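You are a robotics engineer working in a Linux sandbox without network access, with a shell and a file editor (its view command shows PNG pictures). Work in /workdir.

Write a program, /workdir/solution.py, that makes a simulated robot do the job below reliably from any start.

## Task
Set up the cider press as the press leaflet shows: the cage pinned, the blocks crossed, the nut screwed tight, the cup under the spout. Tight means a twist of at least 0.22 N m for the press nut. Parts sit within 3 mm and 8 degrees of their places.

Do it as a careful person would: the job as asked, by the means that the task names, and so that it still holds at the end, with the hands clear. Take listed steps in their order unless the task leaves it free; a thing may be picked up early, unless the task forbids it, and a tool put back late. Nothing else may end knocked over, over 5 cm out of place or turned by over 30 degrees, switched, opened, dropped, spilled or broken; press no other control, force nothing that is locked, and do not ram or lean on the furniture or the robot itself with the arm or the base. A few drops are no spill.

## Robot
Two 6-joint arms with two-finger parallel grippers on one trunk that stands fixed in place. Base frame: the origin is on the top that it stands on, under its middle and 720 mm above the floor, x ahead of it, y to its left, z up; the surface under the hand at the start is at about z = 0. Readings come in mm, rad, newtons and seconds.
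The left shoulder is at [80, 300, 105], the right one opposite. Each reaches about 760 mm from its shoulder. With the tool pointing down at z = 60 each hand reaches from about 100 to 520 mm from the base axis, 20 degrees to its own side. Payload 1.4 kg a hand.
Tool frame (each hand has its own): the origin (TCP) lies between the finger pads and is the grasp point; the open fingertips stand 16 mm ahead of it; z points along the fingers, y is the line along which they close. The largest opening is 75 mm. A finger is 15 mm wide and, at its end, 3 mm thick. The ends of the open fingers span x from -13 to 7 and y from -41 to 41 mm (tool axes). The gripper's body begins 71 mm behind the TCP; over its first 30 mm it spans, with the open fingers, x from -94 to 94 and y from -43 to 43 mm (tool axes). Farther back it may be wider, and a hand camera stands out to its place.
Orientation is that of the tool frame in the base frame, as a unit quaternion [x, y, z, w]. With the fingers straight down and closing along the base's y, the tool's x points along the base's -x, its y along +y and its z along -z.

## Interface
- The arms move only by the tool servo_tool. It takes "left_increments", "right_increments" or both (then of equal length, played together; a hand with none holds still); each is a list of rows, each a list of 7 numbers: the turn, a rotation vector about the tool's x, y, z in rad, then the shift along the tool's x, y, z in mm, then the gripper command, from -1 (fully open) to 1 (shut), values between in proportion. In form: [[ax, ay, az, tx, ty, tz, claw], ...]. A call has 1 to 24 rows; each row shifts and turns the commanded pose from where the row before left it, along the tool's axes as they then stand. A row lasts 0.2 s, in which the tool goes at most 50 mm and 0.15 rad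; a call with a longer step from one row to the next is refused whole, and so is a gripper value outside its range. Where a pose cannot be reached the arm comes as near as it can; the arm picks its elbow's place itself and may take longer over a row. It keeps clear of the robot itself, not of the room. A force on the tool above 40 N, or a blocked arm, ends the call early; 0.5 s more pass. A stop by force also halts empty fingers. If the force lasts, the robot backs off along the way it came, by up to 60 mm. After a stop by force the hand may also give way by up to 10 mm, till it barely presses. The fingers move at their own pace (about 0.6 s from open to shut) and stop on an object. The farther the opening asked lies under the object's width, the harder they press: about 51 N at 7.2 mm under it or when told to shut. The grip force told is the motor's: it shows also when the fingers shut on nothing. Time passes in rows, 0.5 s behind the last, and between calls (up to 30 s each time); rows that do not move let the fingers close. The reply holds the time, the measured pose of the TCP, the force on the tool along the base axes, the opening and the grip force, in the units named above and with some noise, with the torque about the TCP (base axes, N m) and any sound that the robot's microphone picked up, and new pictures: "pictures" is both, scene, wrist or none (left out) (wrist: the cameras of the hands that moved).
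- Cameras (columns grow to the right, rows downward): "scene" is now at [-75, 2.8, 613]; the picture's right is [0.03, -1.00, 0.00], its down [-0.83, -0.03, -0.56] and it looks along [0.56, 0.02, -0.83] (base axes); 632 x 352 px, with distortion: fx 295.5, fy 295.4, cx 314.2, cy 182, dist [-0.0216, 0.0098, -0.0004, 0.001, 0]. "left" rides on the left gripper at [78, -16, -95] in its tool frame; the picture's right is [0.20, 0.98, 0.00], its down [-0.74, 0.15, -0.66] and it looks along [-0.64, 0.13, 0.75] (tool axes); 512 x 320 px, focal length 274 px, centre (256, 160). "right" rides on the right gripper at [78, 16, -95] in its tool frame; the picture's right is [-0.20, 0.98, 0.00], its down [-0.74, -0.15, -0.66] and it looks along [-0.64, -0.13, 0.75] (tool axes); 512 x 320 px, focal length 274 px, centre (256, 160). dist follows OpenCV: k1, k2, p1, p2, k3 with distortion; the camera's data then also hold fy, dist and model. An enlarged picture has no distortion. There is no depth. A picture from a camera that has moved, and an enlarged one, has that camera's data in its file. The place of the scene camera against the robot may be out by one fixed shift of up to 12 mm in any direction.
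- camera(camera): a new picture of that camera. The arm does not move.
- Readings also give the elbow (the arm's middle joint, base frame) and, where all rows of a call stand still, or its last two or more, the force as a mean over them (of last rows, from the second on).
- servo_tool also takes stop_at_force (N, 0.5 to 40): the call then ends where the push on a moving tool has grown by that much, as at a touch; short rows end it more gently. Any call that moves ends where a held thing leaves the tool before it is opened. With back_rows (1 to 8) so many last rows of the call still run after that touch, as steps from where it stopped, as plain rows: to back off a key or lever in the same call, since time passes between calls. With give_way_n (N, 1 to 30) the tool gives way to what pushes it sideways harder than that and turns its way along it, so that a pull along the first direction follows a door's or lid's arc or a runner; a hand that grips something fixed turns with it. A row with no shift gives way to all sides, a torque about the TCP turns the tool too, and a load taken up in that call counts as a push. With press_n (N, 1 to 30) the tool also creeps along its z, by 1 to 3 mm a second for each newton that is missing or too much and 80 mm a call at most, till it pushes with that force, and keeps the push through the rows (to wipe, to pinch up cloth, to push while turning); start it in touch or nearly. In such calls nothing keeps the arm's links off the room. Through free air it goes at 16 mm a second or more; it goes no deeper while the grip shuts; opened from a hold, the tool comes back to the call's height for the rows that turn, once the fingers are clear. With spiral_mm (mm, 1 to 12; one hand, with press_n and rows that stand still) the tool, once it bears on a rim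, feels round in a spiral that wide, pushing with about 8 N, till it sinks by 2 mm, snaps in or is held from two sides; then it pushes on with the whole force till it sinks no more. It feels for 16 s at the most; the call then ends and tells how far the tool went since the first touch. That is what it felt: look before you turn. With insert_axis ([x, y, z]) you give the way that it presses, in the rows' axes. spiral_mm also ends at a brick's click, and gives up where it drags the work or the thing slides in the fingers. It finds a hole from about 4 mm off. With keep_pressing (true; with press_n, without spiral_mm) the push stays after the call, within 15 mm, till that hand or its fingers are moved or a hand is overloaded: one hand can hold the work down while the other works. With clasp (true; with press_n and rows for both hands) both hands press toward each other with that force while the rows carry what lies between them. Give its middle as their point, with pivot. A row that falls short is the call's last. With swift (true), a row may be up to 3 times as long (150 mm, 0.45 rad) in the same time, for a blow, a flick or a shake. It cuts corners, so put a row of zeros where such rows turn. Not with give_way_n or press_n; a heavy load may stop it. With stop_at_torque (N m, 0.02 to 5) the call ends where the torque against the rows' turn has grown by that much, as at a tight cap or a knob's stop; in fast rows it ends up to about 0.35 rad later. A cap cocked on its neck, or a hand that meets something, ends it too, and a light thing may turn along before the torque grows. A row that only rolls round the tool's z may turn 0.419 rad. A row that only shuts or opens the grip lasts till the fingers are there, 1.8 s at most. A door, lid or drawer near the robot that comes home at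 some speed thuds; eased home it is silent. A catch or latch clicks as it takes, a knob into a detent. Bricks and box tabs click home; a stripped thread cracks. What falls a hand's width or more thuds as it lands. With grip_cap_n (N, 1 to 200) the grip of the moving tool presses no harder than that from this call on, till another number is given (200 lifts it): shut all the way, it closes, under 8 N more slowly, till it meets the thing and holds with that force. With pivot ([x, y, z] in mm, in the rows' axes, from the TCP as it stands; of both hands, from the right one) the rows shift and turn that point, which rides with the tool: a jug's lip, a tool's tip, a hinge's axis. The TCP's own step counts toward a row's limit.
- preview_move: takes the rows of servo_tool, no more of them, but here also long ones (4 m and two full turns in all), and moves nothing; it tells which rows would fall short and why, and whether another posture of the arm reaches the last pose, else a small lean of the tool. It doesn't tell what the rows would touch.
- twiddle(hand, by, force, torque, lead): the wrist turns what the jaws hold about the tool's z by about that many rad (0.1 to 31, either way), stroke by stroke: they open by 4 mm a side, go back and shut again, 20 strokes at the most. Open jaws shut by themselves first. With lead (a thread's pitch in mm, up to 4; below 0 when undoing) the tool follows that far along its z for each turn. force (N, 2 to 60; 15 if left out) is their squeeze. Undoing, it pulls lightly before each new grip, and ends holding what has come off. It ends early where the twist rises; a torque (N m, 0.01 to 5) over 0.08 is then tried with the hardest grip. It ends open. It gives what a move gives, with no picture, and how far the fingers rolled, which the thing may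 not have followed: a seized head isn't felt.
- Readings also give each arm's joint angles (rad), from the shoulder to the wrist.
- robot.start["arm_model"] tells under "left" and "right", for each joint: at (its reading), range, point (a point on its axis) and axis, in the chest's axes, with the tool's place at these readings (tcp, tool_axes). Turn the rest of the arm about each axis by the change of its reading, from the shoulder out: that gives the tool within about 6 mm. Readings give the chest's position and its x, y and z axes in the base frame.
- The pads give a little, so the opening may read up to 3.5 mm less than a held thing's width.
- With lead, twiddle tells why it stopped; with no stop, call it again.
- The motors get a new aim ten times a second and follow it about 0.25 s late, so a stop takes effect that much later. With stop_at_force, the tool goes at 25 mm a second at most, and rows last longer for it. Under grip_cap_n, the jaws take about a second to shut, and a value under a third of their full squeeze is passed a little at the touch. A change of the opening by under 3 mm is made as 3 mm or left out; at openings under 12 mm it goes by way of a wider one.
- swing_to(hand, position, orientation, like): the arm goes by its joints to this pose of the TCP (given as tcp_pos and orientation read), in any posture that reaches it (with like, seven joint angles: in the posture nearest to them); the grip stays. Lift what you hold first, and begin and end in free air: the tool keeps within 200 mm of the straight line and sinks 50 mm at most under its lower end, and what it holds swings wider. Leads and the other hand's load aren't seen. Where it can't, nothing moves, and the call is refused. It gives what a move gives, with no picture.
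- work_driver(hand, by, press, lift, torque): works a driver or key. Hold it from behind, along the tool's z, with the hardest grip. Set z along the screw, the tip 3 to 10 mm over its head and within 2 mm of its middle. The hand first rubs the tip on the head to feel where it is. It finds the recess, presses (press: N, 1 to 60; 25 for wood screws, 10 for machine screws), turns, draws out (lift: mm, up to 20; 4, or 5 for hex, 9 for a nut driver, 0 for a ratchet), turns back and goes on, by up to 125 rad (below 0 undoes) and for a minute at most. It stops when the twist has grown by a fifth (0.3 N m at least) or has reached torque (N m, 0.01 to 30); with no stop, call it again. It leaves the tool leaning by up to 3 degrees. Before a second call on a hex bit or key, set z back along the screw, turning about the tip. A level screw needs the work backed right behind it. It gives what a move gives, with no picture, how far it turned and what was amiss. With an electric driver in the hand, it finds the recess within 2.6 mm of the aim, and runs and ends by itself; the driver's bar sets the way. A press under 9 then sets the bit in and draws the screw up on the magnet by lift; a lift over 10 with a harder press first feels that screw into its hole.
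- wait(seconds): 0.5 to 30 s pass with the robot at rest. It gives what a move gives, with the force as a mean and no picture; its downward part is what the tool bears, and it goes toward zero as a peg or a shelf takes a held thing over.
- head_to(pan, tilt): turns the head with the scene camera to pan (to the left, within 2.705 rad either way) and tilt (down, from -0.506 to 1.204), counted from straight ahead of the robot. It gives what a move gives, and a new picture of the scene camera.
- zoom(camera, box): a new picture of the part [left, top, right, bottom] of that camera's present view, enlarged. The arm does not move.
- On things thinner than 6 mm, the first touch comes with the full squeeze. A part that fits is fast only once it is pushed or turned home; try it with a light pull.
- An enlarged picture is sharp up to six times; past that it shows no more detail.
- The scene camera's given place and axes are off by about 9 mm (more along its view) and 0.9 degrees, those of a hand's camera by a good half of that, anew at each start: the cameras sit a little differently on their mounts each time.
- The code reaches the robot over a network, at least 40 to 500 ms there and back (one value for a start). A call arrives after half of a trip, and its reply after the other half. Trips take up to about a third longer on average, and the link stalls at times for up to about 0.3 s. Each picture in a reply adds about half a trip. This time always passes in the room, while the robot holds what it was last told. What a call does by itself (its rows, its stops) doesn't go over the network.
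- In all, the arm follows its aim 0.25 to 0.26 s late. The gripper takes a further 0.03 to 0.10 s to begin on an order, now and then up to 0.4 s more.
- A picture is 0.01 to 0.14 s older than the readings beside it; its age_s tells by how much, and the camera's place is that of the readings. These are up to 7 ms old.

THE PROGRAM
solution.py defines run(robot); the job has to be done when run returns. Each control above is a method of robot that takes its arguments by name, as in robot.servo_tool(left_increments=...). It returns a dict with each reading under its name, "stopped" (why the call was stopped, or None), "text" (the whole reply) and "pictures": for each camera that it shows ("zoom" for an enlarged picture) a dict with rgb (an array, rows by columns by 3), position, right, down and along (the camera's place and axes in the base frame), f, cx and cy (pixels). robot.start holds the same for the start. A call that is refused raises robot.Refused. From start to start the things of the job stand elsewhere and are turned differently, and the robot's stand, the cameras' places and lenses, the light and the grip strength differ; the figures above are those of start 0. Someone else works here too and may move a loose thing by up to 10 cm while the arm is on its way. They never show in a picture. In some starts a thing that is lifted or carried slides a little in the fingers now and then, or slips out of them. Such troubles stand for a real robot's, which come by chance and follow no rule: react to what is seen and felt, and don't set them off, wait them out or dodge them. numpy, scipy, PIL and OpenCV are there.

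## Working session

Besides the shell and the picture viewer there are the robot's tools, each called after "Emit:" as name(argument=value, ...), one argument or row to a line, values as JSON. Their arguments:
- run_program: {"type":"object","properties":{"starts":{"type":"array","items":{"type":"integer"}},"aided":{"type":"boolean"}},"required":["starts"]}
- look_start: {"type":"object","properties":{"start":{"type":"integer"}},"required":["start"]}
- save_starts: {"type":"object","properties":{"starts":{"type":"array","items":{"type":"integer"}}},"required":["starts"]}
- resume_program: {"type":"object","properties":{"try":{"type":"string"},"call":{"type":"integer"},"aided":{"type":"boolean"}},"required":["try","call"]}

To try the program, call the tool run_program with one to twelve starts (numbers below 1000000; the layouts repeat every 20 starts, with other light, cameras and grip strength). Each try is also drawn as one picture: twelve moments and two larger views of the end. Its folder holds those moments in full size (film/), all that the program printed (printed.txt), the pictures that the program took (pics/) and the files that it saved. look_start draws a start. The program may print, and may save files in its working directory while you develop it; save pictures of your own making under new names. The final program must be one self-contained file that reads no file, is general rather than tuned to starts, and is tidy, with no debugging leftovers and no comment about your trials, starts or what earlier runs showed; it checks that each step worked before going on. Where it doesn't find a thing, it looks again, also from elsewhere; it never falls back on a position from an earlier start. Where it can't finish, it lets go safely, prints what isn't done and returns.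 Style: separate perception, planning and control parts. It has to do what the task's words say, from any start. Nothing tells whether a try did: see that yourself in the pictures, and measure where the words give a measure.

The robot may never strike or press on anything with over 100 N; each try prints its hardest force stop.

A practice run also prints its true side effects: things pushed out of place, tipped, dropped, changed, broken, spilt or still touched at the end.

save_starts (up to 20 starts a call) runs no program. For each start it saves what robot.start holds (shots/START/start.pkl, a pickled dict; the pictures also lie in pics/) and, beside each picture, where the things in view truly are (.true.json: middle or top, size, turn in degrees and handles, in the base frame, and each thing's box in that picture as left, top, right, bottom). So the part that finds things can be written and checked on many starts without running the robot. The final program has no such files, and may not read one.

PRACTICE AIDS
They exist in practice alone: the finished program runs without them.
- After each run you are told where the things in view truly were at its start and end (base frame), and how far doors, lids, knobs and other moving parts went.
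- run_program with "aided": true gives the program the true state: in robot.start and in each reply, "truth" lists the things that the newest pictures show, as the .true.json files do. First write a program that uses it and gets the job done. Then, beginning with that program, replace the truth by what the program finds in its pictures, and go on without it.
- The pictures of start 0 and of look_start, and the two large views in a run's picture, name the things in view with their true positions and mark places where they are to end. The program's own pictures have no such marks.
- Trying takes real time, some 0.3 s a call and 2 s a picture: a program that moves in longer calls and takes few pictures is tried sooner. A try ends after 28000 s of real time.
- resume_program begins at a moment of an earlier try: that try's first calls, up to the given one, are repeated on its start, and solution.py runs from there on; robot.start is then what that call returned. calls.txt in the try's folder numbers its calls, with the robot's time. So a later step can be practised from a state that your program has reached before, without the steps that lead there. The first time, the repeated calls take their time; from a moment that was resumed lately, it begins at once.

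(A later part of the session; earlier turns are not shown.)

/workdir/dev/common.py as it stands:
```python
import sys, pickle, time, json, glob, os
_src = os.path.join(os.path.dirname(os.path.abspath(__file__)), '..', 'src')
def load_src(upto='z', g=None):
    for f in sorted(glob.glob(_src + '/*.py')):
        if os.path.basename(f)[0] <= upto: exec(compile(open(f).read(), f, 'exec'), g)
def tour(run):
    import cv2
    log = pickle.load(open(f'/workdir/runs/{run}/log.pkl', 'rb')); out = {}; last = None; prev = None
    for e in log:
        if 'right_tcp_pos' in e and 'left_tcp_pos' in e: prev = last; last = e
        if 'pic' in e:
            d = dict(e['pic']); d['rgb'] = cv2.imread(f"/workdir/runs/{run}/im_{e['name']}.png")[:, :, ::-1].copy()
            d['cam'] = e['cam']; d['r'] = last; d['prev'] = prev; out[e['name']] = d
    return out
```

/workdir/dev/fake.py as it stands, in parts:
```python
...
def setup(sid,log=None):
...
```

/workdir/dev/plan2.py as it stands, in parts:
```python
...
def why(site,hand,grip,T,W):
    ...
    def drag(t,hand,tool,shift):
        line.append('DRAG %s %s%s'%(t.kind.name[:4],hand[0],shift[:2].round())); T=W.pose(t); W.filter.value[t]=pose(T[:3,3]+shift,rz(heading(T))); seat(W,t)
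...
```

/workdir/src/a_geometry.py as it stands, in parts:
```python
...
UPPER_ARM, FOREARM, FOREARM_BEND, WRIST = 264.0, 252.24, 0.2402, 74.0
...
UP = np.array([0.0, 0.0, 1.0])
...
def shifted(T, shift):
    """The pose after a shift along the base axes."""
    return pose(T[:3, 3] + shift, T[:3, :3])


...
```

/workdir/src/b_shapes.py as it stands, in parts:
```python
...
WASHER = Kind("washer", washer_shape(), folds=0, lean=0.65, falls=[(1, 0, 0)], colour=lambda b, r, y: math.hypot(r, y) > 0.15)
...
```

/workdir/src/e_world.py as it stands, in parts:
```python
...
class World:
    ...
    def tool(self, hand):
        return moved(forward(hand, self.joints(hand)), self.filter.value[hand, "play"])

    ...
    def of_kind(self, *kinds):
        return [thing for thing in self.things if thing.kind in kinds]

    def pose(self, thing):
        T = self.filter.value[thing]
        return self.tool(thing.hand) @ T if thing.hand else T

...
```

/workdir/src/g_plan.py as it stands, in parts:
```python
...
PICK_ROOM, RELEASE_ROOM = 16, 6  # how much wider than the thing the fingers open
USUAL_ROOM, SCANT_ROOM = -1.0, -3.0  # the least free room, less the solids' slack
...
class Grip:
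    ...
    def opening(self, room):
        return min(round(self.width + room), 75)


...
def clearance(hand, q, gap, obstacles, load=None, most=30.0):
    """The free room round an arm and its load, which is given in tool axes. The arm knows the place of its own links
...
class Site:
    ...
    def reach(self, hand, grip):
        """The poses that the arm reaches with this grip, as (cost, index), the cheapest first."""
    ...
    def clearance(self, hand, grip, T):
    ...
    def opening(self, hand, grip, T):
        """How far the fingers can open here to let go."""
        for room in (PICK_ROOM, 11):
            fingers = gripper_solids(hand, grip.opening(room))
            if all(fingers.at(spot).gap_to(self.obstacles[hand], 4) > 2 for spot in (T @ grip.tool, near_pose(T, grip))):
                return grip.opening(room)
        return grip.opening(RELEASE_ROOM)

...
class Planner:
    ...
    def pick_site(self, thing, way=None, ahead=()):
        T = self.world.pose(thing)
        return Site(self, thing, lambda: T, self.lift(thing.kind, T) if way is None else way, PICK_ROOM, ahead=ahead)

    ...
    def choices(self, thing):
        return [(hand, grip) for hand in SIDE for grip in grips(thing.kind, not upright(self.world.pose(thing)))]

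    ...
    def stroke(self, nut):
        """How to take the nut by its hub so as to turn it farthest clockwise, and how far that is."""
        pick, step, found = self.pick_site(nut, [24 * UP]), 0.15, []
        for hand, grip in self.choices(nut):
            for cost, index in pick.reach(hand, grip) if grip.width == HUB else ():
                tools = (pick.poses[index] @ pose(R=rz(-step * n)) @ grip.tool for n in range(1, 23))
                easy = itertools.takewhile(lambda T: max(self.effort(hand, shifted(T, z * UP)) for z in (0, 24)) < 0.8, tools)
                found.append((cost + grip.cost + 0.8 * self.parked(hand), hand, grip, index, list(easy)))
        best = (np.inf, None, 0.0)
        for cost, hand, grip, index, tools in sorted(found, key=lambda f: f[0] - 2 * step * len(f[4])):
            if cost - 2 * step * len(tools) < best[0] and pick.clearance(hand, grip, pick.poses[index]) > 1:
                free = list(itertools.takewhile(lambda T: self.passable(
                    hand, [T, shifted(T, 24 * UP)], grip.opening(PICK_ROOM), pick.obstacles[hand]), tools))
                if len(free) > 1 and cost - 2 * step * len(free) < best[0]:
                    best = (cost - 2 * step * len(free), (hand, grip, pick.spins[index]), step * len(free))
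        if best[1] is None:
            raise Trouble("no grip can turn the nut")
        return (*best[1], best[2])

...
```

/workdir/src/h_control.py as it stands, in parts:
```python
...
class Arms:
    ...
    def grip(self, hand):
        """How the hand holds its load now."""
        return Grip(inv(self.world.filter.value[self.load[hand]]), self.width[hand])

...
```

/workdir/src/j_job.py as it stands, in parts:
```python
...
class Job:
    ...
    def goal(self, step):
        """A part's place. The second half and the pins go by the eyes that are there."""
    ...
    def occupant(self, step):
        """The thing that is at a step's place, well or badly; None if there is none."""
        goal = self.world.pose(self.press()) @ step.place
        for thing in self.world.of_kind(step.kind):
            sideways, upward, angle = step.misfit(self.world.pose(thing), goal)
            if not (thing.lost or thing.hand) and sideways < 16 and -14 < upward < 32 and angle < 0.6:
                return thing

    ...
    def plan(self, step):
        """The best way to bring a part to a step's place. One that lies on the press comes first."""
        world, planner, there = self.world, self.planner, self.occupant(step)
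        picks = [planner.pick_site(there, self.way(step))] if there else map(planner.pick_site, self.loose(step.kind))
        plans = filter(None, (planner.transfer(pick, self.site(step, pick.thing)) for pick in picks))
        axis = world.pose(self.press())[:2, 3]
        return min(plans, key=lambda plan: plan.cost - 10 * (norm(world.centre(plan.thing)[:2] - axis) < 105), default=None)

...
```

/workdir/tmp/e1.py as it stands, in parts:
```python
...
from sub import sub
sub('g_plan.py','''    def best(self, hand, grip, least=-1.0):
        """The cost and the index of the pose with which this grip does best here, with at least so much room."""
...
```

```bash
cd /workdir; cat src/e_world.py; cat dev/rec.py; cat dev/fake.py
```

```text
# ======================================================================================
# Perception: one estimate of the cameras, the arms' errors and the things
# ======================================================================================

class Filter:
    """A Kalman filter over named poses and vectors. A pose's error is a twist in its own axes.
    A linear function of the errors is a list of terms (name, matrix)."""

    def __init__(self):
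        self.value, self.slot, self.cov = {}, {}, np.zeros((0, 0))

    def add(self, key, value, cov):
        if key not in self.slot:
            self.slot[key] = slice(len(self.cov), len(self.cov) + len(cov))
            self.cov = np.pad(self.cov, (0, len(cov)))
        self.value[key] = value
        self.fade(key, 0.0, cov)

    def fade(self, key, keep, cov):
        """Keeps a share of an error and adds an independent one."""
        slot = self.slot[key]
        self.cov[slot] *= keep
        self.cov[:, slot] *= keep
        self.cov[slot, slot] += cov

    def matrix(self, terms):
        H = np.zeros((len(terms[0][1]), len(self.cov)))
        for key, block in terms:
            H[:, self.slot[key]] += block
        return H

    def shake(self, terms, cov):
        """Adds one error that several values share; the terms tell what it does to each."""
        G = self.matrix([(key, block.T) for key, block in terms])
        self.cov += G.T @ cov @ G

    def spread(self, terms):
        H = self.matrix(terms)
        return H @ self.cov @ H.T

    def redefine(self, key, value, terms):
        A = np.eye(len(self.cov))
        A[self.slot[key]] = self.matrix(terms)
        self.value[key], self.cov = value, A @ self.cov @ A.T

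    def update(self, terms, information, drive):
        """Takes in a measurement of the terms; `drive` is its information times its value."""
        H = self.matrix(terms)
        shared = self.cov @ H.T
        gain = shared @ np.linalg.inv(np.eye(len(H)) + information @ H @ shared)
        step, cov = gain @ drive, self.cov - gain @ information @ shared.T
        self.cov = (cov + cov.T) / 2
        for key, value in self.value.items():
            change = step[self.slot[key]]
            self.value[key] = moved(value, change) if value.ndim == 2 else value + change


class Thing:
    def __init__(self, kind):
        self.kind, self.shape, self.hand = kind, kind.shape, None
        self.lost, self.fallen = False, False  # not where it was believed to be; slipped out of the fingers
        self.fitted, self.turns = kind is PRESS, 0.0  # a part of the press; how far it has been screwed on
        self.share, self.misses = 0.0, 0  # how much of it the last picture could show; pictures in a row that lacked it


def read_pose(readings, hand):
    return pose(readings[hand + "_tcp_pos"], Rotation.from_quat(readings[hand + "_orientation"]).as_matrix())


def error_basis(q):
    """How offsets, gain errors and sag turn into errors of the joint angles."""
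    sag = np.zeros((6, 3))
    sag[1, 0], sag[2, 1], sag[3, 2] = math.sin(q[1]), math.sin(q[1] + q[2]), math.sin(q[1] + q[2] + q[3])
    return np.hstack([np.eye(6), np.diag(q - [0, 0.4, 1.4, 1, np.pi / 2, 0]), sag])


class World:
    """Where everything truly is, as far as the readings and the pictures tell."""

    PLAY = variances(0.7, 0.0035)

    def __init__(self, start):
        self.filter, self.things, self.told_mount, self.told_shift = Filter(), [], {}, {hand: [] for hand in SIDE}
        self.read, self.q, self.gap, self.head = {}, {}, {}, np.array(start["pictures"]["scene"]["position"])
        self.filter.add("scene", np.eye(4), variances(11.0, 0.012))
        for hand in SIDE:
            turn = read_pose(start, hand)[:3, :3].T @ Picture(start["pictures"][hand], hand).told[:3, :3]
            self.told_mount[hand] = pose(CAMERA_AT * [1, SIDE[hand], 1], turn)
            self.filter.add((hand, "mount"), self.told_mount[hand], variances([3.5, 3.5, 5], 0.007))
            self.filter.add((hand, "joints"), np.zeros(15), np.diag([0.025] * 6 + [0.012] * 9) ** 2)
            self.filter.add((hand, "play"), np.zeros(6), self.PLAY)
        self.take(start)

    def take(self, readings):
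        for hand in SIDE:
            self.gap[hand] = readings[hand + "_finger_gap"]
            self.arm_at(hand, read_pose(readings, hand), np.delete(readings[hand + "_joint angles"], 2))

    def take_picture(self, picture):
        """A hand's picture tells where that arm has come to rest, but for a fixed shift against its readings."""
        hand = picture.camera
        T = picture.told @ inv(self.told_mount[hand])
        self.told_shift[hand].append((T - self.read[hand])[:3, 3])
        self.arm_at(hand, shifted(T, -np.median(self.told_shift[hand], axis=0)), self.q[hand])

    def arm_at(self, hand, T, q):
        way = twist_between(self.read.get(hand, T), T)
        way = norm(way[:3]) + 150 * norm(way[3:])
        keep = math.exp(-way / 150) * (0.97 if way > 1 else 1)
        self.filter.value[hand, "play"] *= keep
        self.filter.fade((hand, "play"), keep, (1 - keep ** 2) * self.PLAY)
        exact = inverse(hand, T)
        self.read[hand], self.q[hand] = T, q if exact is None or abs(exact - q).max() > 0.1 else exact

    # ---- the arms

    def joint_error(self, hand, q):
        return error_basis(q) @ self.filter.value[hand, "joints"]

    def joints(self, hand):
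        return self.q[hand] + self.joint_error(hand, self.q[hand])

    def tool(self, hand):
        return moved(forward(hand, self.joints(hand)), self.filter.value[hand, "play"])

    def joints_to_read(self, hand, q):
        return q - self.joint_error(hand, q - self.joint_error(hand, q))

    def pose_to_read(self, hand, T):
        """What the arm reads when its tool is truly at a pose."""
        q = inverse(hand, moved(T, -self.filter.value[hand, "play"]))
        return self.read[hand] @ inv(self.tool(hand)) @ T if q is None else forward(hand, self.joints_to_read(hand, q))

    def tool_terms(self, hand):
        frames = link_frames(hand, self.joints(hand))
        return [((hand, "joints"), joint_twists(hand, frames) @ error_basis(self.q[hand])),
                ((hand, "play"), adjoint(frames[-1]))]

    def doubt(self, hand):
        """The standard error of the tool's place."""
        A = adjoint(inv(self.tool(hand)))[:3]
        return math.sqrt(np.linalg.eigvalsh(self.filter.spread([(key, A @ J) for key, J in self.tool_terms(hand)]))[2])

    def robot_solids(self, hands=SIDE):
        return Solids.joined([solids for hand in hands for solids in (
            arm_solids(hand, self.joints(hand)), gripper_solids(hand, round(self.gap[hand])).at(self.tool(hand)))])

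    # ---- the cameras

    def eye(self, picture):
        if picture.camera == "scene":
            return picture.told @ self.filter.value["scene"]
        return self.tool(picture.camera) @ self.filter.value[picture.camera, "mount"]

    def eye_terms(self, picture):
        own = adjoint(self.eye(picture))
        if picture.camera == "scene":
            return [("scene", own)]
        return self.tool_terms(picture.camera) + [((picture.camera, "mount"), own)]

    # ---- the things

    def of_kind(self, *kinds):
        return [thing for thing in self.things if thing.kind in kinds]

    def pose(self, thing):
        T = self.filter.value[thing]
        return self.tool(thing.hand) @ T if thing.hand else T

    def centre(self, thing):
        return apply(self.pose(thing), thing.shape.centre)

    def solids(self, thing):
        return thing.shape.solids.at(self.pose(thing))

    def seen_terms(self, thing, picture):
        """The twist of a thing against a picture's eye, in the thing's axes."""
        A = adjoint(inv(self.pose(thing)))
        carried = self.tool_terms(thing.hand) if thing.hand else []
        return ([(thing, np.eye(6))] + [(key, A @ J) for key, J in carried]
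                + [(key, -A @ J) for key, J in self.eye_terms(picture)])

    def slack(self, thing, shift, turn=None):
        """A covariance for a thing's pose; a held thing turns about the pads. A round thing's spin is left as it is."""
        turn = shift / thing.shape.levers if turn is None else np.ones(3) * turn
        pivot = apply(inv(self.filter.value[thing]), PAD) if thing.hand else thing.shape.centre
        return about(pivot, variances(shift, turn * [1, 1, 1 if thing.kind.folds else 1e-3]))

    def loosen(self, thing, shift, turn=None):
        self.filter.fade(thing, 1.0, self.slack(thing, shift, turn))

    def jolt(self, shift, turn):
        """The press may have slid on the table, with all that is fitted to it."""
        for press in self.of_kind(PRESS):
            terms = [(thing, adjoint(inv(self.pose(thing)) @ self.pose(press))) for thing in self.things if thing.fitted]
            self.filter.shake(terms, variances([shift, shift, 0], [0, 0, turn]))

    def add(self, kind, T):
        thing = Thing(kind)
        self.filter.add(thing, T, self.slack(thing, 30, 0.15))
        self.things.append(thing)
        return thing

    def turn_frame(self, thing, spin):
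        """Names a thing's pose anew, after a known turn or one that leaves it the same."""
        self.filter.redefine(thing, self.filter.value[thing] @ spin, [(thing, adjoint(inv(spin)))])

    def attach(self, thing, hand, grip):
        """From now on the thing rides with the tool, which aimed at this pose on it; the fingers have centred it."""
        off = apply(inv(self.tool(hand)) @ self.pose(thing) @ grip, PAD) - PAD
        in_hand = pose(off * [1, 0, 1]) @ inv(grip)
        thing.hand, thing.fitted, A = hand, False, adjoint(inv(in_hand) @ pose(PAD))
        self.filter.add(thing, in_hand, A @ variances([1.3, 0.5, 1.3], [0.02, 0.03, 0.03]) @ A.T)

    def detach(self, thing):
        T = self.pose(thing)
        terms = [(thing, np.eye(6))] + [(key, adjoint(inv(T)) @ J) for key, J in self.tool_terms(thing.hand)]
        thing.hand = None
        self.filter.redefine(thing, T, terms)
        self.loosen(thing, 0.7, 0.02)

    def measure(self, terms, fit, picture, floor=0.25):
        """Takes in a fit. The floor stands for the errors of the shape itself."""
        shape, eye = fit.shape, self.eye(picture)
        depth = norm(apply(fit.pose, shape.centre) - eye[:3, 3])
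        error = sighting_cov(shape, fit.pose, eye, floor, floor * depth / shape.radius, 1.5 * floor / shape.levers)
        soften = np.linalg.inv(np.eye(6) + fit.information @ error)
        self.filter.update(terms, soften @ fit.information, soften @ fit.drive)

    def ground(self, points):
        boards = [self.solids(board) for board in self.of_kind(*BOARDS)]
        return Solids.joined(boards).top_under(points) if boards else np.zeros(len(points))

    def touch_down(self, thing, ground, error):
        """Takes in that a thing touches a ground, which is given as a function of points."""
        T = self.pose(thing)
        points = apply(T, thing.shape.skin)
        gaps = points[:, 2] - ground(points)
        lowest = (adjoint(inv(pose(points[gaps.argmin()]))) @ adjoint(T))[2:3]
        self.filter.update([(thing, lowest)], np.array([[error ** -2]]), np.array([-gaps.min() * error ** -2]))

    def rest(self, thing):
        """Takes in that a thing rests on the table, on a board or in a pin holder."""
        self.touch_down(thing, lambda points: 6.0, 8.0)
        T = self.pose(thing)
        points = apply(T, thing.shape.skin[thing.shape.skin[:, 2] < 5])
        heights = np.array([self.ground(points + [x, y, 0]) for x, y in ((0, 0), (8, 0), (-8, 0), (0, 8), (0, -8))])
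        if thing.kind not in PARTS:
            height, errors = 0.0, [0.3, 0.002, 0.002]
        elif thing.kind is PIN and tilt(T) < 0.3:
            height, errors = BOARD_TOP, [1.0, 0.02, 0.02]
        elif np.ptp(heights) < 2 and tilt(T) < 0.14:
            height, errors = heights.mean(), [4.0, 0.012, 0.012]
        else:
            return self.touch_down(thing, lambda points: self.ground(points).clip(max=17), 5.0)
        information = np.diag(np.array(errors) ** -2.0)
        self.filter.update([(thing, adjoint(pose(R=T[:3, :3]))[2:5])], information,
                           information @ [height - T[2, 3], T[1, 2], -T[0, 2]])
# ---- practice add-on: watchdog + recorder
import signal, pickle, time, traceback
LOG = []; EVENTS = []; STATE = {'calls': 0, 'job': None, 'depth': 0}
class Recorder:
    def __init__(self, robot):
        self.robot, self.start, self.Refused = robot, robot.start, robot.Refused
        LOG.append(('start', {}, self.strip(robot.start)))
    def strip(self, r):
        e = {k: v for k, v in r.items() if k not in ('pictures', 'text')}
        e['pictures'] = {c: {k: v for k, v in p.items() if k != 'rgb'} for c, p in r.get('pictures', {}).items()}
        if r.get('stopped') or any(w in r.get('text', '') for w in ('sound', 'heard', 'microphone')): e['text'] = r.get('text')
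        return e
    def __getattr__(self, name):
        def call(**kw):
            STATE['calls'] += 1
            try: r = getattr(self.robot, name)(**kw)
            except self.Refused as e:
                LOG.append((name, kw, {'refused': str(e)})); raise
            LOG.append((name, kw, self.strip(r))); return r
        return call
def snapshot():
    w = STATE['job'].world
    return [(t.kind.name, w.pose(t), t.hand, t.lost, t.fitted, t.turns, t.fallen) for t in w.things]
def note(tag, **data):
    EVENTS.append(dict(tag=tag, call=STATE['calls'], **data))
def label_of(a):
    out = []
    for x in a:
        x = getattr(x, 'thing', x)
        out.append(x if isinstance(x, str) else str(getattr(x, 'name', None) or getattr(getattr(x, 'kind', None), 'name', '')))
    return ' '.join(filter(None, out))
def traced(cls, name):
    inner = getattr(cls, name)
    def outer(self, *a, **k):
        t = time.process_time(); label = label_of(a)
        if a and isinstance(a[0], Transfer): label += ' %s %.1f%s' % (a[0].hand, a[0].cost, ' via' * (a[0].spot is not None))
        note('>' + name, label=label)
        try: return inner(self, *a, **k)
        except Trouble as e: note('!' + name, label=str(e)); raise
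        finally: note('<' + name, label=label, cpu=time.process_time() - t)
    setattr(cls, name, outer)
def pack(x):
    w = STATE['job'].world
    if isinstance(x, Thing): return {'thing': w.things.index(x) if x in w.things else None}
    if isinstance(x, Picture): return {'picture': x.camera}
    return type(x)(map(pack, x)) if isinstance(x, (list, tuple)) else x
def logged(cls, name):
    inner = getattr(cls, name)
    def outer(self, *a, **k):
        top = not STATE['depth'] and STATE['job']
        if top: e = dict(tag='op', op=name, args=pack(a), kw=k, before=snapshot(), fallen=[x.name for x in STATE['job'].watcher.fallen])
        STATE['depth'] += 1
        try: r = inner(self, *a, **k)
        finally: STATE['depth'] -= 1
        if top:
            w = STATE['job'].world
            EVENTS.append(dict(e, call=STATE['calls'], after=snapshot(), result=pack(r), tools={h: w.tool(h) for h in SIDE},
                               eye=next((w.eye(x) for x in a if isinstance(x, Picture)), w.eye(Picture(self.scene, 'scene')) if name == 'survey' else None)))
        return r
    setattr(cls, name, outer)
def recorded(robot, main, limit=12000):
    def boom(*a): raise RuntimeError('watchdog')
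    signal.signal(signal.SIGALRM, boom); signal.alarm(limit)
    for name in ('begin', 'do', 'recover', 'look_for', 'look_again', 'screw', 'adjust', 'review', 'make_room', 'leave'): traced(Job, name)
    for name in ('take', 'lower', 'let_go', 'drag', 'stir', 'stroke', 'set_down', 'withdraw'): traced(Skills, name)
    for name in ('observe', 'calibrate', 'survey', 'search', 'find_turn'): logged(Watcher, name)
    for name in ('turn_frame', 'attach', 'detach', 'jolt', 'loosen'): logged(World, name)
    try:
        STATE['job'] = job = Job(Recorder(robot)); main(job)
    except Exception: print(traceback.format_exc()[-700:])
    signal.alarm(0)
    pickle.dump((LOG, EVENTS), open('log.pkl', 'wb'))
def start_id(robot):
    return {295.5: 0, 276.4: 1, 238.8: 2, 282.9: 3, 229.6: 4, 272.0: 5, 234.1: 6, 251.2: 7, 238.6: 8, 248.5: 9, 271.7: 10, 229.5: 11, 240.0: 12, 230.0: 13, 253.5: 14, 244.6: 15, 296.8: 16, 221.0: 17, 282.1: 18, 275.8: 19}.get(round(robot.start['pictures']['scene']['f'], 1), -1)
def run(robot):
    recorded(robot, lambda job: job.run())
"""fake.py starts..: runs the job on a kinematic stand-in, where the estimate is the truth"""
import sys; sys.path.insert(0,'/workdir/dev')
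from common import *
load_src('z', globals())
np.set_printoptions(precision=2, suppress=True, linewidth=170)
BY={k.name:k for k in KINDS}
class Refused(Exception): pass
class Fake:
    Refused=Refused
    def __init__(s,sid):
        s.start=pickle.load(open(f'/workdir/shots/{sid}/start.pkl','rb')); s.T={h:read_pose(s.start,h) for h in SIDE}; s.gap={h:75. for h in SIDE}; s.clock=0; s.width=0; s.calls=0; s.pics=0; s.torque=lambda:0
    def servo_tool(s,left_increments=None,right_increments=None,**kw):
        for h,rows in (('left',left_increments),('right',right_increments)):
            if not rows: continue
            assert 1<=len(rows)<=24,len(rows)
            for r in rows:
                assert norm(r[:3])<=0.15 and norm(r[3:6])<=50,r
                s.T[h]=moved(s.T[h],np.array(r[3:6]+r[:3])); q=inverse(h,s.T[h]); assert joint_room(q)>-0.01,(h,q)
                s.gap[h]=max(37.5*(1-r[6]),s.width if r[6]==1 else 0)
            s.clock+=0.2*len(rows)
        s.clock+=0.65; s.calls+=1; out={'stopped':None,'clock':s.clock}
        for h in SIDE:
            T=s.T[h]
            for _ in range(4): T=T@inv(braced(h,T,*s.J.arms.borne[h]))@s.T[h]
            out.update({h+'_tcp_pos':T[:3,3],h+'_orientation':Rotation.from_matrix(T[:3,:3]).as_quat(),h+'_finger_gap':s.gap[h],h+'_joint angles':np.insert(inverse(h,T),2,0),h+'_wrist_torque':[0,0,s.torque()],h+'_ft_force':[0,0,0]})
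        return out
def seat(W,t):
    pts=apply(W.pose(t),t.shape.skin); W.filter.value[t]=shifted(W.pose(t),-UP*(pts[:,2]-W.ground(pts).clip(max=17 if t.kind is PLATE else 10)).min())
def setup(sid,log=None):
    R=Fake(sid); J=R.J=Job(R); W=J.world; V=J.watcher; log=[] if log is None else log
    for n,T in pickle.load(open(f'/workdir/tmp/L{sid}.pkl','rb')): W.add(BY[n],T)
    for t in W.things:
        if t.kind in PARTS: seat(W,t)
    V.unseen=V.unseen[:0]
    def pic(*a): R.pics+=1; R.clock+=0.5; return True
    def observe(p,focus=(),most=0): W.filter.cov*=0.3; return list(focus)
    V.survey=V.search_fall=V.aim_head=V.hand_picture=V.scene_picture=V.table_picture=V.find_turn=pic; V.calibrate=lambda p:0; V.observe=observe
    g=J.arms.shut
    def shut(hand,thing,grip,sq): R.width=grip.width; g(hand,thing,grip,sq)
    J.arms.shut=shut; u=J.arms.set_gap
    def set_gap(hand,gap):
        if gap: R.width=0
        u(hand,gap)
    J.arms.set_gap=set_gap; tk=J.skills.take
    def take(p):
        if p.spot is not None or p.cost>2.5: log.append('%s:%s%.1f%s'%(p.thing.kind.name[:4],p.hand[0],p.cost,'' if p.spot is None else ' via'))
        tk(p)
    J.skills.take=take; st=J.planner.stroke; si=J.planner.stir
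    def stroke(n): r=st(n); log.append('%s%.0f'%(r[0][0],np.degrees(r[3]))); return r
    def stir(n): r=si(n); log.append('stir %s%.2f'%(r[0][0],math.acos(-r[1][2,2]))); return r
    J.planner.stroke,J.planner.stir=stroke,stir; vw=J.planner.view
    def view(h,p,d=330.): q=vw(h,p,d); log.append('v'+h[0]+'-'*(q is None)); return q
    J.planner.view=view
    R.torque=lambda: 0.8*any(t.turns and W.pose(t)[2,3]<W.pose(J.press())[2,3]+NUT_SEAT for t in W.things)
    return R,J
if __name__=='__main__':
    MOST_TROUBLES=3
    for sid in map(int,sys.argv[1:]):
        log=[]; R,J=setup(sid,log); t=time.process_time(); J.run(); print(sid,'clock %.0f calls %d pics %d cpu %.0f'%(R.clock,R.calls,R.pics,time.process_time()-t),' '.join(log),flush=True)
```

```bash
cd /workdir; export OMP_NUM_THREADS=1 OPENBLAS_NUM_THREADS=1; cat src/a_geometry.py | sed -n 60,180p; (timeout 500 python3 dev/fake.py 2 2>&1 | tail -12) & (timeout 500 python3 dev/fake.py 9 2>&1 | tail -4); wait
```

```text
    return pose(-T[:3, :3].T @ T[:3, 3], T[:3, :3].T)


def apply(T, points):
    return np.asarray(points, float) @ T[:3, :3].T + T[:3, 3]


def unit(v):
    v = np.asarray(v, float)
    return v / (np.linalg.norm(v, axis=-1, keepdims=True) + 1e-12)


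def norm(v):
    return float(np.linalg.norm(v))


def skew(v):
    return np.array([[0, -v[2], v[1]], [v[2], 0, -v[0]], [-v[1], v[0], 0]])


def wrap(a):
    return (a + np.pi) % (2 * np.pi) - np.pi


def moved(T, twist):
    """The pose after a twist in its own axes."""
    return T @ pose(twist[:3], rot(twist[3:]))


def twist_between(A, B):
    D = inv(A) @ B
    return np.concatenate([D[:3, 3], rotvec(D[:3, :3])])


def shifted(T, shift):
    """The pose after a shift along the base axes."""
    return pose(T[:3, 3] + shift, T[:3, :3])


def adjoint(T):
    """Takes a twist in the axes of T to one about the origin of T's parent frame."""
    A = np.zeros((6, 6))
    A[:3, :3] = A[3:, 3:] = T[:3, :3]
    A[:3, 3:] = skew(T[:3, 3]) @ T[:3, :3]
    return A


def heading(T):
    return math.atan2(T[1, 0], T[0, 0])


def tilt(T):
    return math.acos(np.clip(T[2, 2], -1, 1))


def facing_down(direction):
    """The least turn that makes a direction point down."""
    axis = np.cross(unit(direction), -UP)
    return rot(math.acos(-unit(direction)[2]) * (unit(axis) if norm(axis) > 1e-6 else np.array([1.0, 0, 0])))


def tool_pose(p, yaw=0.0, lean=0.0):
    """Fingers down, leaning by `lean` toward the heading `yaw`; the camera is on the near side."""
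    return pose(p, rz(yaw) @ ry(np.pi - lean))


def link_frames(hand, q):
    """The frames of the six joints and of the tool."""
    s = SIDE[hand]
    frames = [pose([60, 300 * s, 105], rz(-s * q[0]))]
    for p, R in (([20, 0, 0], ry(q[1])), ([0, 0, UPPER_ARM], ry(q[2])), ([-60, 0, 245], ry(q[3])),
                 ([0, 0, WRIST], rx(-s * (q[4] - np.pi / 2))), ([0, 0, 0], rz(-s * q[5])), (TCP_FROM_WRIST, None)):
        frames.append(frames[-1] @ pose(p, R))
    return frames


def joint_twists(hand, frames):
    """6 x 6: the twist about the base origin that each joint gives per rad."""
    s = SIDE[hand]
    axes = np.array([F[:3, k] * sign for F, k, sign in zip(frames, (2, 1, 1, 1, 0, 2), (-s, 1, 1, 1, -s, -s))])
    return np.vstack([np.cross([F[:3, 3] for F in frames[:6]], axes).T, axes.T])


def forward(hand, q):
    return link_frames(hand, q)[-1]


def inverse(hand, T):
    """The joint angles (elbow up) for a tool pose, or None beyond the arm's length."""
    s = SIDE[hand]
    wrist = T[:3, 3] - T[:3, :3] @ TCP_FROM_WRIST - [60, 300 * s, 105]
    swing = math.atan2(wrist[1], wrist[0])
    R = rz(-swing) @ T[:3, :3]
    pitch = math.atan2(R[0, 2], R[2, 2])
    pitch += 2 * np.pi * (pitch < -1)
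    out = math.hypot(wrist[0], wrist[1]) - 20 - WRIST * math.sin(pitch)
    high = wrist[2] - WRIST * math.cos(pitch)
    cosine = (out ** 2 + high ** 2 - UPPER_ARM ** 2 - FOREARM ** 2) / (2 * UPPER_ARM * FOREARM)
    if abs(cosine) > 1:
        return None
    bend = math.acos(cosine)
    shoulder = math.atan2(out, high) - math.atan2(FOREARM * math.sin(bend), UPPER_ARM + FOREARM * cosine)
    elbow = bend + FOREARM_BEND
    return np.array([-s * swing, shoulder, elbow, pitch - shoulder - elbow,
                     np.pi / 2 + s * math.asin(max(-1, min(1, R[1, 2]))), -s * math.atan2(R[1, 0], R[1, 1])])


def braced(hand, T, weight, at):
    """The command that keeps the soft arm at a pose under a weight, which hangs at a point in tool axes."""
    q = inverse(hand, T) if weight else None
    if q is None:
        return T
    torques = weight * np.hstack([UP, np.cross(apply(T, at), UP)]) @ joint_twists(hand, link_frames(hand, q))
    return forward(hand, q + torques / STIFFNESS)


def joint_room(q):
    """How far a posture is from the joints' ends and from the stretched arm."""
    if q is None:
        return -1.0
    return min((q - JOINT_LOW).min(), (JOINT_HIGH - q).min(), q[2] - FOREARM_BEND - 0.25)
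  File "/workdir/dev/fake.py", line 18, in servo_tool
    s.T[h]=moved(s.T[h],np.array(r[3:6]+r[:3])); q=inverse(h,s.T[h]); assert joint_room(q)>-0.01,(h,q)
                                                                             ^^^^^^^^^^^^^^^^^^^
AssertionError: ('left', array([ 0.93,  0.73,  0.48,  1.38,  0.91, -0.78]))
    return self.follow(hand, [(self.world.pose_to_read(hand, T), pace) for T in poses], **options)
           ~~~~~~~~~~~^^^^^^^^^^^^^^^^^^^^^^^^^^^^^^^^^^^^^^^^^^^^^^^^^^^^^^^^^^^^^^^^^^^^^^^^^^^^
  File "/workdir/dev/../src/h_control.py", line 67, in follow
    if self.play(hand, [start] + poses, **options):
       ~~~~~~~~~^^^^^^^^^^^^^^^^^^^^^^^^^^^^^^^^^^
  File "/workdir/dev/../src/h_control.py", line 50, in play
    self.readings = self.robot.servo_tool(**{hand + "_increments": rows}, **options)
                    ~~~~~~~~~~~~~~~~~~~~~^^^^^^^^^^^^^^^^^^^^^^^^^^^^^^^^^^^^^^^^^^^
  File "/workdir/dev/fake.py", line 18, in servo_tool
    s.T[h]=moved(s.T[h],np.array(r[3:6]+r[:3])); q=inverse(h,s.T[h]); assert joint_room(q)>-0.01,(h,q)
                                                                             ^^^^^^^^^^^^^^^^^^^
AssertionError: ('left', array([ 0.93,  0.76,  0.43,  1.39,  0.91, -0.78]))
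```

```bash
cd /workdir; export OMP_NUM_THREADS=1 OPENBLAS_NUM_THREADS=1; python3 - <<'E'
import sys; sys.path.insert(0,'/workdir/dev'); from sub import sub
sub('a_geometry.py','q[2] - FOREARM_BEND - 0.25)','0.84 - 0.87 * math.cos(q[2] - FOREARM_BEND))')
sub('g_plan.py','for z in (0, 24)) < 0.8, tools)','for z in (0, 28)) < 0.8, tools)')
sub('g_plan.py','hand, [T, shifted(T, 24 * UP)], grip.opening(PICK_ROOM)','hand, [T, shifted(T, 28 * UP)], grip.opening(PICK_ROOM)')
E
(timeout 570 python3 dev/fake.py 2 1 14 3 2>&1 | tail -12) & (timeout 570 python3 dev/fake.py 9 8 10 0 2>&1 | tail -14); wait; cat dev/plan2.py; cat tmp/layouts.txt | head -30
```

```text
The press is set up.
9 clock 813 calls 290 pics 273 cpu 49 vl vl vr vr high:l2.5 via lid:r2.6 bloc:r3.0 bloc:r3.4 via bloc:r2.5 vr plat:r2.5 stir r0.45 stir r0.45 r60 l69 r103 l60 r103 l69 r95 r43
Trouble: no washer is found within reach.
Trouble: no washer is found within reach.
Trouble: no washer is found within reach.
Not done: the washer, the press nut, the cup.
8 clock 552 calls 193 pics 199 cpu 53 vl vl vr vr low-:l4.6 via high:l2.5 via lid:r2.6 bloc:r3.5 via bloc:r3.4 via bloc:r3.2 vl vl vl
The press is set up.
10 clock 873 calls 310 pics 290 cpu 46 vl vl vr vr high:l2.5 via lid:r2.2 via bloc:r3.5 bloc:r3.5 via bloc:r3.2 plat:l4.8 via stir r0.45 stir r0.45 r34 l60 r95 l60 r103 r43 l60 r103 l69
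The press is set up.
0 clock 815 calls 277 pics 253 cpu 26 vl vl vr vr lid:r2.2 via bloc:r2.6 stir r0.45 stir r0.45 r60 l103 r77 l103 r77 l103 r77
The press is set up.
2 clock 856 calls 302 pics 281 cpu 48 vl vl vr vr low-:l2.5 via high:l2.5 via lid:r2.6 bloc:r2.9 bloc:r3.5 via bloc:r2.7 vr- stir r0.45 stir r0.45 r69 l60 r103 l60 r103 l60 r103 r52
The press is set up.
1 clock 823 calls 294 pics 276 cpu 42 vl vl vr vr high:l2.5 via lid:r2.6 bloc:r3.5 via bloc:r3.4 via bloc:r2.7 stir r0.45 stir r0.45 r69 l60 r103 l60 r103 l60 r103 r43
The press is set up.
14 clock 890 calls 312 pics 291 cpu 52 vl vl vr vr high:l2.5 via bloc:r3.6 via bloc:r3.5 via bloc:r3.3 via vr stir r0.45 stir r0.45 r69 l60 r103 l60 r103 l60 r103 r43
The press is set up.
3 clock 891 calls 314 pics 294 cpu 49 vl vl vr vr plat:r4.5 via high:l2.5 via lid:r2.6 lid:r2.2 via bloc:r3.5 via bloc:r3.3 via stir r0.45 stir r0.45 r69 l60 r103 l60 r103 l60 r103 r52
"""plan2.py starts..: plans every step (teleporting the parts) and tells what limits those without a plan"""
from fake import *
from collections import Counter
def why(site,hand,grip,T,W):
    tool,near=T@grip.tool,near_pose(T,grip); wide=grip.opening(site.room); out=[]
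    O=[(t.kind.name[:5],W.solids(t)) for t in W.things if t is not site.thing]+[('room',ROOM)]
    for nm,spot,gap,w in [('grip',tool,wide,0)]+[('way',shifted(tool,s),round(grip.width),0) for s in site.way]+[('near',near,wide,2)]:
        q=inverse(hand,spot)
        if q is None: out.append((-9,nm+':reach')); continue
        F=link_frames(hand,q); L=[l.at(f) for l,f in zip(LINKS,F)]; G=gripper_solids(hand,gap).at(F[-1])
        for n,p in (('fing',fingers_shape(gap).solids.at(F[-1])),('palm',PALMS[hand].at(F[-1])),('arm',Solids.joined(L[1:]))):
            out+=[(p.gap_to(o)+2.5*('cage' in m or 'block' in m and o.radii.max()>100)-w,f'{nm}:{n}-{m}') for m,o in O]
        out+=[(G.gap_to(L[2])-2-w,nm+':self'),(G.gap_to(Solids.joined(L[:2]))+6-w,nm+':self01')]
    out+=[(gripper_solids(hand,wide).at(s).gap_to(site.thing.shape.solids.at(T),8)+1.5,'own') for s in (tool,near)]
    return min(out)
def limits(site,W,P):
    res=[]
    for hand,grip in P.choices(site.thing):
        for c,i in site.reach(hand,grip)[:24]: res.append((site.clearance(hand,grip,site.poses[i]),hand,grip,i))
    res.sort(key=lambda r:-r[0]); rs=[(why(site,h,g,site.poses[i],W),h) for r,h,g,i in res[:25]]; rs.sort(key=lambda r:-r[0][0])
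    return 'reach %d, ok %s, best %s'%(len(res),dict(Counter(r[1][0] for r in res if r[0]>-1)),['%s %.0f %s'%(h[0],*w) for w,h in rs[:3]])
def check(J,verbose=True):
    W,P=J.world,J.planner; line=[]; bad=[]
    def take(p): line.append('EARLY %s(%s%.1f)'%(p.thing.kind.name[:4],p.hand[0],p.cost)); W.filter.value[p.thing]=p.spot
    def drag(t,hand,tool,shift):
        line.append('DRAG %s %s%s'%(t.kind.name[:4],hand[0],shift[:2].round())); T=W.pose(t); W.filter.value[t]=pose(T[:3,3]+shift,rz(heading(T))); seat(W,t)
    J.skills.take,J.skills.put,J.skills.drag=take,lambda *a,**k:0,drag; t0=time.process_time(); J.make_room(); line.append('{%.0fs}'%(time.process_time()-t0))
    for st in J.steps:
        t0=time.process_time()
        for n in range(3):
            plan=J.plan(st)
            if not plan: J.pull_near(st.kind); plan=J.plan(st)
            if not plan or plan.spot is None: break
            line.append('%s via(%s%.1f)'%(st.kind.name[:4],plan.hand[0],plan.cost)); W.filter.value[plan.thing]=plan.spot
        placed=[J.occupant(s) for s in J.steps]; loose=[t for t in W.of_kind(st.kind) if t not in placed]
        if not loose: line.append('(no %s)'%st.kind.name); loose=[W.add(st.kind,np.eye(4))]; plan=None
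        elif not plan or plan.spot is not None:
            bad.append((st.name,loose[0]))
            if verbose:
                th=loose[0]; print('   NO PLAN',st.name,W.centre(th).round(),'tilt %.0f'%np.degrees(tilt(W.pose(th))))
                print('      pick',limits(P.pick_site(th),W,P)); print('      place',limits(J.site(st,th),W,P))
        elif plan.cost>2.5: line.append('%s %s%.1f'%(st.kind.name[:4],plan.hand[0],plan.cost))
        if time.process_time()-t0>12: line.append('[%.0fs]'%(time.process_time()-t0))
        W.filter.value[plan.thing if plan else loose[0]]=J.goal(st)
    return line,bad
if __name__=='__main__':
    for sid in map(int,sys.argv[1:]):
        R,J=setup(sid); line,bad=check(J); print(sid,' '.join(line),flush=True)
-- 0
   cage board [281.0, 328.0, 22.0] [300.0, 250.0, 44.0] -89.0 0 [0.0, 44.0] 
   half-moon lid [153.0, -481.0, 26.0] [125.0, 61.0, 31.0] 26.0 0 [10.0, 41.0] 
   half-moon lid [327.0, -427.0, 26.0] [125.0, 61.0, 31.0] -88.0 0 [10.0, 41.0] 
   high-eyed cage half [301.0, 314.0, 53.0] [84.0, 190.0, 85.0] -89.0 0 [10.0, 95.0] 
   locking pin [188.0, 216.0, 45.0] [17.0, 17.0, 70.0] -89.0 0 [10.0, 80.0] 
   locking pin [243.0, 217.0, 45.0] [17.0, 17.0, 70.0] -89.0 0 [10.0, 80.0] 
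   low-eyed cage half [358.0, 504.0, 49.0] [84.0, 190.0, 85.0] -34.0 7 [-5.0, 104.0] 
   press leaflet [545.0, -390.0, 133.0] [420.0, 193.0, 265.0] -90.0 0 [0.0, 265.0] 
   press nut [482.0, -119.0, 13.0] [80.0, 32.0, 26.0] -110.0 0 [0.0, 26.0] 
   pressing block [223.0, -289.0, 21.0] [88.0, 22.0, 22.0] -88.0 0 [10.0, 32.0] 
   pressing block [275.0, -288.0, 21.0] [88.0, 22.0, 22.0] -88.0 0 [10.0, 32.0] 
   pressing block [327.0, -286.0, 21.0] [88.0, 22.0, 22.0] -88.0 0 [10.0, 32.0] 
   pressing block [409.0, -103.0, 11.0] [88.0, 22.0, 22.0] 102.0 0 [0.0, 22.0] 
   tasting cup [504.0, 74.0, 19.0] [56.0, 53.0, 38.0] -32.0 0 [0.0, 38.0] 
   thrust plate [396.0, -284.0, 23.0] [48.0, 90.0, 12.0] 2.0 0 [17.0, 29.0] 
   thrust washer [133.0, 113.0, 5.0] [36.0, 36.0, 10.0] 117.0 0 [0.0, 10.0] 
-- 1
   cage board [335.0, 272.0, 22.0] [300.0, 250.0, 44.0] -88.0 0 [0.0, 44.0] 
   cider press [280.0, -155.0, 104.0] [202.0, 226.0, 209.0] -90.0 0 [0.0, 209.0] 
   half-moon lid [286.0, -493.0, 26.0] [125.0, 61.0, 31.0] -87.0 0 [10.0, 41.0] 
   half-moon lid [381.0, -488.0, 26.0] [125.0, 61.0, 31.0] -87.0 0 [10.0, 41.0] 
   high-eyed cage half [355.0, 259.0, 53.0] [84.0, 190.0, 85.0] -88.0 0 [10.0, 95.0] 
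   locking pin [244.0, 159.0, 45.0] [17.0, 17.0, 70.0] -88.0 0 [10.0, 80.0] 
   locking pin [299.0, 161.0, 45.0] [17.0, 17.0, 70.0] -88.0 0 [10.0, 80.0] 
   low-eyed cage half [314.0, 427.0, 52.0] [84.0, 190.0, 85.0] -64.0 14 [-8.0, 113.0] 
   press nut [549.0, -174.0, 13.0] [80.0, 32.0, 26.0] 91.0 0 [0.0, 26.0] 
   pressing block [176.0, -449.0, 17.0] [88.0, 22.0, 22.0] -141.0 9 [0.0, 34.0] 
   pressing block [274.0, -352.0, 21.0] [88.0, 22.0, 22.0] -87.0 0 [10.0, 32.0] 
   pressing block [326.0, -349.0, 21.0] [88.0, 22.0, 22.0] -87.0 0 [10.0, 32.0] 
```

```bash
cd /workdir; export OMP_NUM_THREADS=1 OPENBLAS_NUM_THREADS=1; timeout 500 python3 dev/plan2.py 8; grep -A18 -e '-- 8$' tmp/layouts.txt; grep -E 'washer|^--' tmp/layouts.txt | paste - - | cut -c1-110; python3 - <<'E'
from PIL import Image
im=Image.open('/workdir/shots/8/pics/000_scene.png'); print(im.size); im.resize((im.width*2,im.height*2),Image.LANCZOS).save('/workdir/tmp/m.png')
E
ls shots/8/pics
```

```text
   NO PLAN the washer [179. 272.  14.] tilt 36
      pick reach 262, ok {}, best ['r -2 grip:fing-cage ', 'r -2 grip:fing-cage ', 'l -8 near:self01']
      place reach 56, ok {'r': 46, 'l': 10}, best ['r 2 grip:fing-plate', 'r 2 grip:fing-plate', 'r 2 grip:fing-plate']
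8 {1s} low- via(l4.6) high via(l2.5) lid r2.6 bloc via(r3.5) [19s] bloc via(r3.4) bloc r3.2
-- 8
   cage board [308.0, 273.0, 22.0] [300.0, 250.0, 44.0] -89.0 0 [0.0, 44.0] 
   cider press [280.0, -155.0, 104.0] [202.0, 226.0, 209.0] -90.0 0 [0.0, 209.0] 
   half-moon lid [222.0, -512.0, 26.0] [125.0, 61.0, 31.0] 85.0 0 [10.0, 41.0] 
   half-moon lid [371.0, -487.0, 26.0] [125.0, 61.0, 31.0] -90.0 0 [10.0, 41.0] 
   high-eyed cage half [329.0, 260.0, 53.0] [84.0, 190.0, 85.0] -89.0 0 [10.0, 95.0] 
   locking pin [215.0, 162.0, 45.0] [17.0, 17.0, 70.0] -89.0 0 [10.0, 80.0] 
   locking pin [270.0, 163.0, 45.0] [17.0, 17.0, 70.0] -89.0 0 [10.0, 80.0] 
   low-eyed cage half [589.0, 38.0, 43.0] [84.0, 190.0, 85.0] 130.0 0 [0.0, 85.0] 
   press nut [449.0, -480.0, 23.0] [80.0, 32.0, 26.0] -90.0 0 [10.0, 36.0] 
   pressing block [168.0, -397.0, 11.0] [88.0, 22.0, 22.0] -93.0 90 [0.0, 22.0] 
   pressing block [271.0, -346.0, 21.0] [88.0, 22.0, 22.0] -90.0 0 [10.0, 32.0] 
   pressing block [323.0, -346.0, 21.0] [88.0, 22.0, 22.0] -90.0 0 [10.0, 32.0] 
   pressing block [375.0, -346.0, 21.0] [88.0, 22.0, 22.0] -90.0 0 [10.0, 32.0] 
   tasting cup [154.0, 112.0, 19.0] [56.0, 53.0, 38.0] 125.0 0 [0.0, 38.0] 
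   thrust plate [444.0, -346.0, 23.0] [48.0, 90.0, 12.0] 0.0 0 [17.0, 29.0] 
   thrust washer [180.0, 272.0, 14.0] [36.0, 36.0, 10.0] -155.0 34 [-3.0, 31.0] 
-- 9
   block board [356.0, -406.0, 9.0] [270.0, 280.0, 17.0] -90.0 0 [0.0, 17.0] 
-- 0	   thrust washer [133.0, 113.0, 5.0] [36.0, 36.0, 10.0] 117.0 0 [0.0, 10.0] 
-- 1	   thrust washer [161.0, 85.0, 5.0] [36.0, 36.0, 10.0] -124.0 0 [0.0, 10.0] 
-- 2	   thrust washer [254.0, 371.0, 15.0] [36.0, 36.0, 10.0] -173.0 0 [10.0, 20.0] 
-- 3	   thrust washer [259.0, -6.0, 5.0] [36.0, 36.0, 10.0] -48.0 0 [0.0, 10.0] 
-- 4	   thrust washer [517.0, 144.0, 5.0] [36.0, 36.0, 10.0] 104.0 0 [0.0, 10.0] 
-- 5	   thrust washer [179.0, 271.0, 5.0] [36.0, 36.0, 10.0] 107.0 0 [0.0, 10.0] 
-- 6	   thrust washer [495.0, 89.0, 5.0] [36.0, 36.0, 10.0] -152.0 0 [0.0, 10.0] 
-- 7	   thrust washer [270.0, -10.0, 5.0] [36.0, 36.0, 10.0] 45.0 0 [0.0, 10.0] 
-- 8	   thrust washer [180.0, 272.0, 14.0] [36.0, 36.0, 10.0] -155.0 34 [-3.0, 31.0] 
-- 9	   thrust washer [518.0, 26.0, 5.0] [36.0, 36.0, 10.0] -1.0 0 [0.0, 10.0] 
-- 10	   thrust washer [546.0, 29.0, 5.0] [36.0, 36.0, 10.0] -62.0 0 [0.0, 10.0] 
-- 11	   thrust washer [176.0, 125.0, 5.0] [36.0, 36.0, 10.0] 83.0 0 [0.0, 10.0] 
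-- 12	   thrust washer [229.0, 313.0, 15.0] [36.0, 36.0, 10.0] 87.0 0 [10.0, 20.0] 
-- 13	   thrust washer [443.0, 126.0, 13.0] [36.0, 36.0, 10.0] -167.0 28 [-2.0, 28.0] 
-- 14	   thrust washer [224.0, 314.0, 15.0] [36.0, 36.0, 10.0] -152.0 0 [10.0, 20.0] 
-- 15	   thrust washer [203.0, 332.0, 15.0] [36.0, 36.0, 10.0] 59.0 0 [10.0, 20.0] 
-- 16	   thrust washer [137.0, 121.0, 5.0] [36.0, 36.0, 10.0] -97.0 0 [0.0, 10.0] 
-- 17	   thrust washer [441.0, 18.0, 5.0] [36.0, 36.0, 10.0] 58.0 0 [0.0, 10.0] 
-- 18	   thrust washer [586.0, 23.0, 5.0] [36.0, 36.0, 10.0] -12.0 0 [0.0, 10.0] 
-- 19	   thrust washer [287.0, 393.0, 15.0] [36.0, 36.0, 10.0] 79.0 0 [10.0, 20.0] 
(632, 352)
000_left.json
000_left.png
000_left.true.json
000_right.json
000_right.png
000_right.true.json
000_scene.json
000_scene.png
000_scene.true.json
```

View /workdir/tmp/m.png

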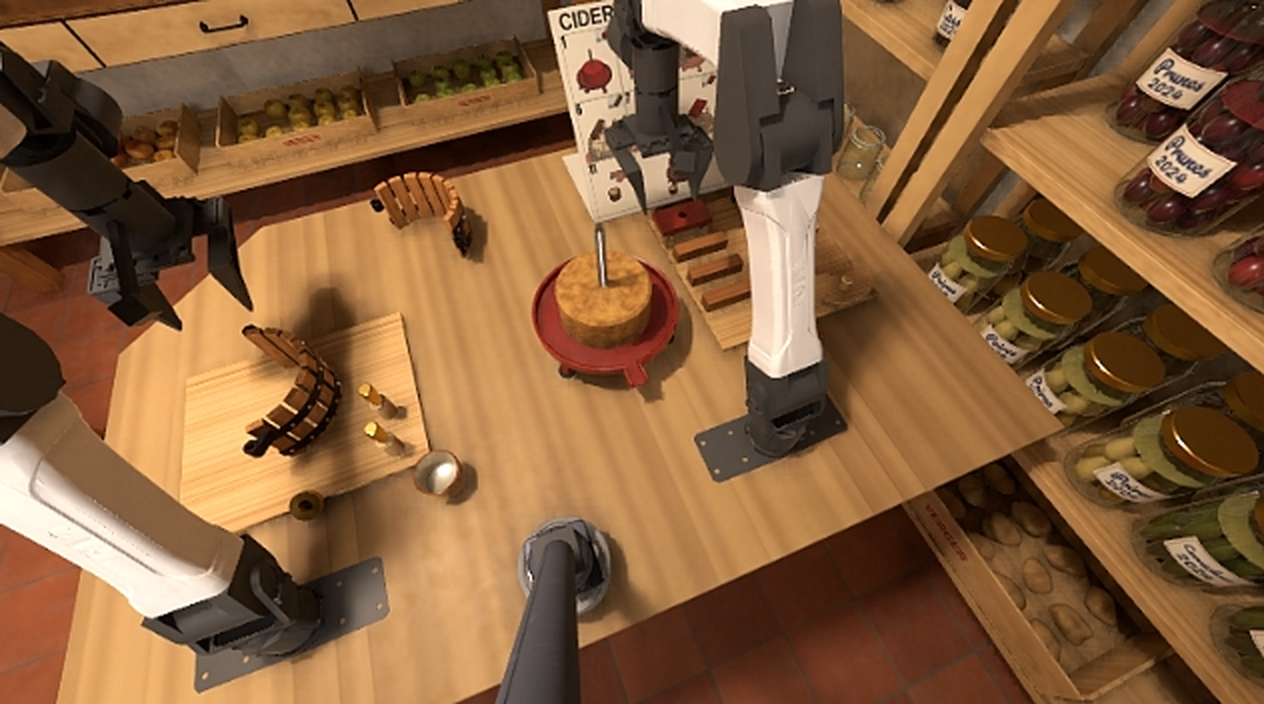

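```bash
cd /workdir; export OMP_NUM_THREADS=1 OPENBLAS_NUM_THREADS=1; cat > /tmp/d8.py <<'E'
import sys; sys.path.insert(0,'/workdir/dev')
from plan2 import *
R,J=setup(8); W,P=J.world,J.planner
for st in J.steps[:11]:
    placed=[J.occupant(s) for s in J.steps]; t=[t for t in W.of_kind(st.kind) if t not in placed][0]; W.filter.value[t]=J.goal(st)
st=J.steps[11]; w=W.of_kind(WASHER)[0]; print(W.pose(w).round(2))
pick=P.pick_site(w); res=[]
for hand,grip in P.choices(w):
    for c,i in pick.reach(hand,grip):
        res.append((round(pick.clearance(hand,grip,pick.poses[i]),1),round(c,1),hand,round(np.degrees(math.asin(grip.tool[0,2]))),i,why(pick,hand,grip,pick.poses[i],W)[1]))
res.sort(reverse=True)
for r in res[:14]: print(r)
P.least_room=SCANT_ROOM
pl=J.plan(st); print(pl and (pl.cost,pl.hand,pl.spot))
print(P.drag(w))
E
python3 /tmp/d8.py
```

```text
[[  0.81   0.07  -0.58 181.77]
 [ -0.1    0.99  -0.02 272.  ]
 [  0.58   0.07   0.81  10.15]
 [  0.     0.     0.     1.  ]]
(np.float64(-7.5), np.float64(0.0), 'left', -48, 0, 'near:self01')
(np.float64(-11.0), np.float64(0.2), 'right', -48, 22, 'grip:fing-cage ')
(np.float64(-11.3), np.float64(0.0), 'left', -48, 23, 'near:self01')
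(np.float64(-11.3), np.float64(0.0), 'left', -48, 1, 'near:self01')
(np.float64(-12.8), np.float64(0.0), 'left', -48, 2, 'near:self01')
(np.float64(-14.7), np.float64(0.0), 'left', -48, 22, 'grip:self01')
(np.float64(-17.0), np.float64(0.0), 'left', -42, 1, 'grip:self01')
(np.float64(-17.1), np.float64(0.0), 'left', -42, 0, 'near:self01')
(np.float64(-17.4), np.float64(0.0), 'left', -48, 3, 'near:self01')
(np.float64(-17.9), np.float64(0.0), 'left', -42, 2, 'near:self01')
(np.float64(-19.5), np.float64(0.3), 'right', -42, 22, 'grip:fing-cage ')
(np.float64(-19.7), np.float64(0.0), 'left', -30, 2, 'grip:self01')
(np.float64(-20.5), np.float64(0.0), 'left', -30, 3, 'near:self01')
(np.float64(-21.6), np.float64(0.0), 'left', -42, 23, 'grip:self01')
None
None
```

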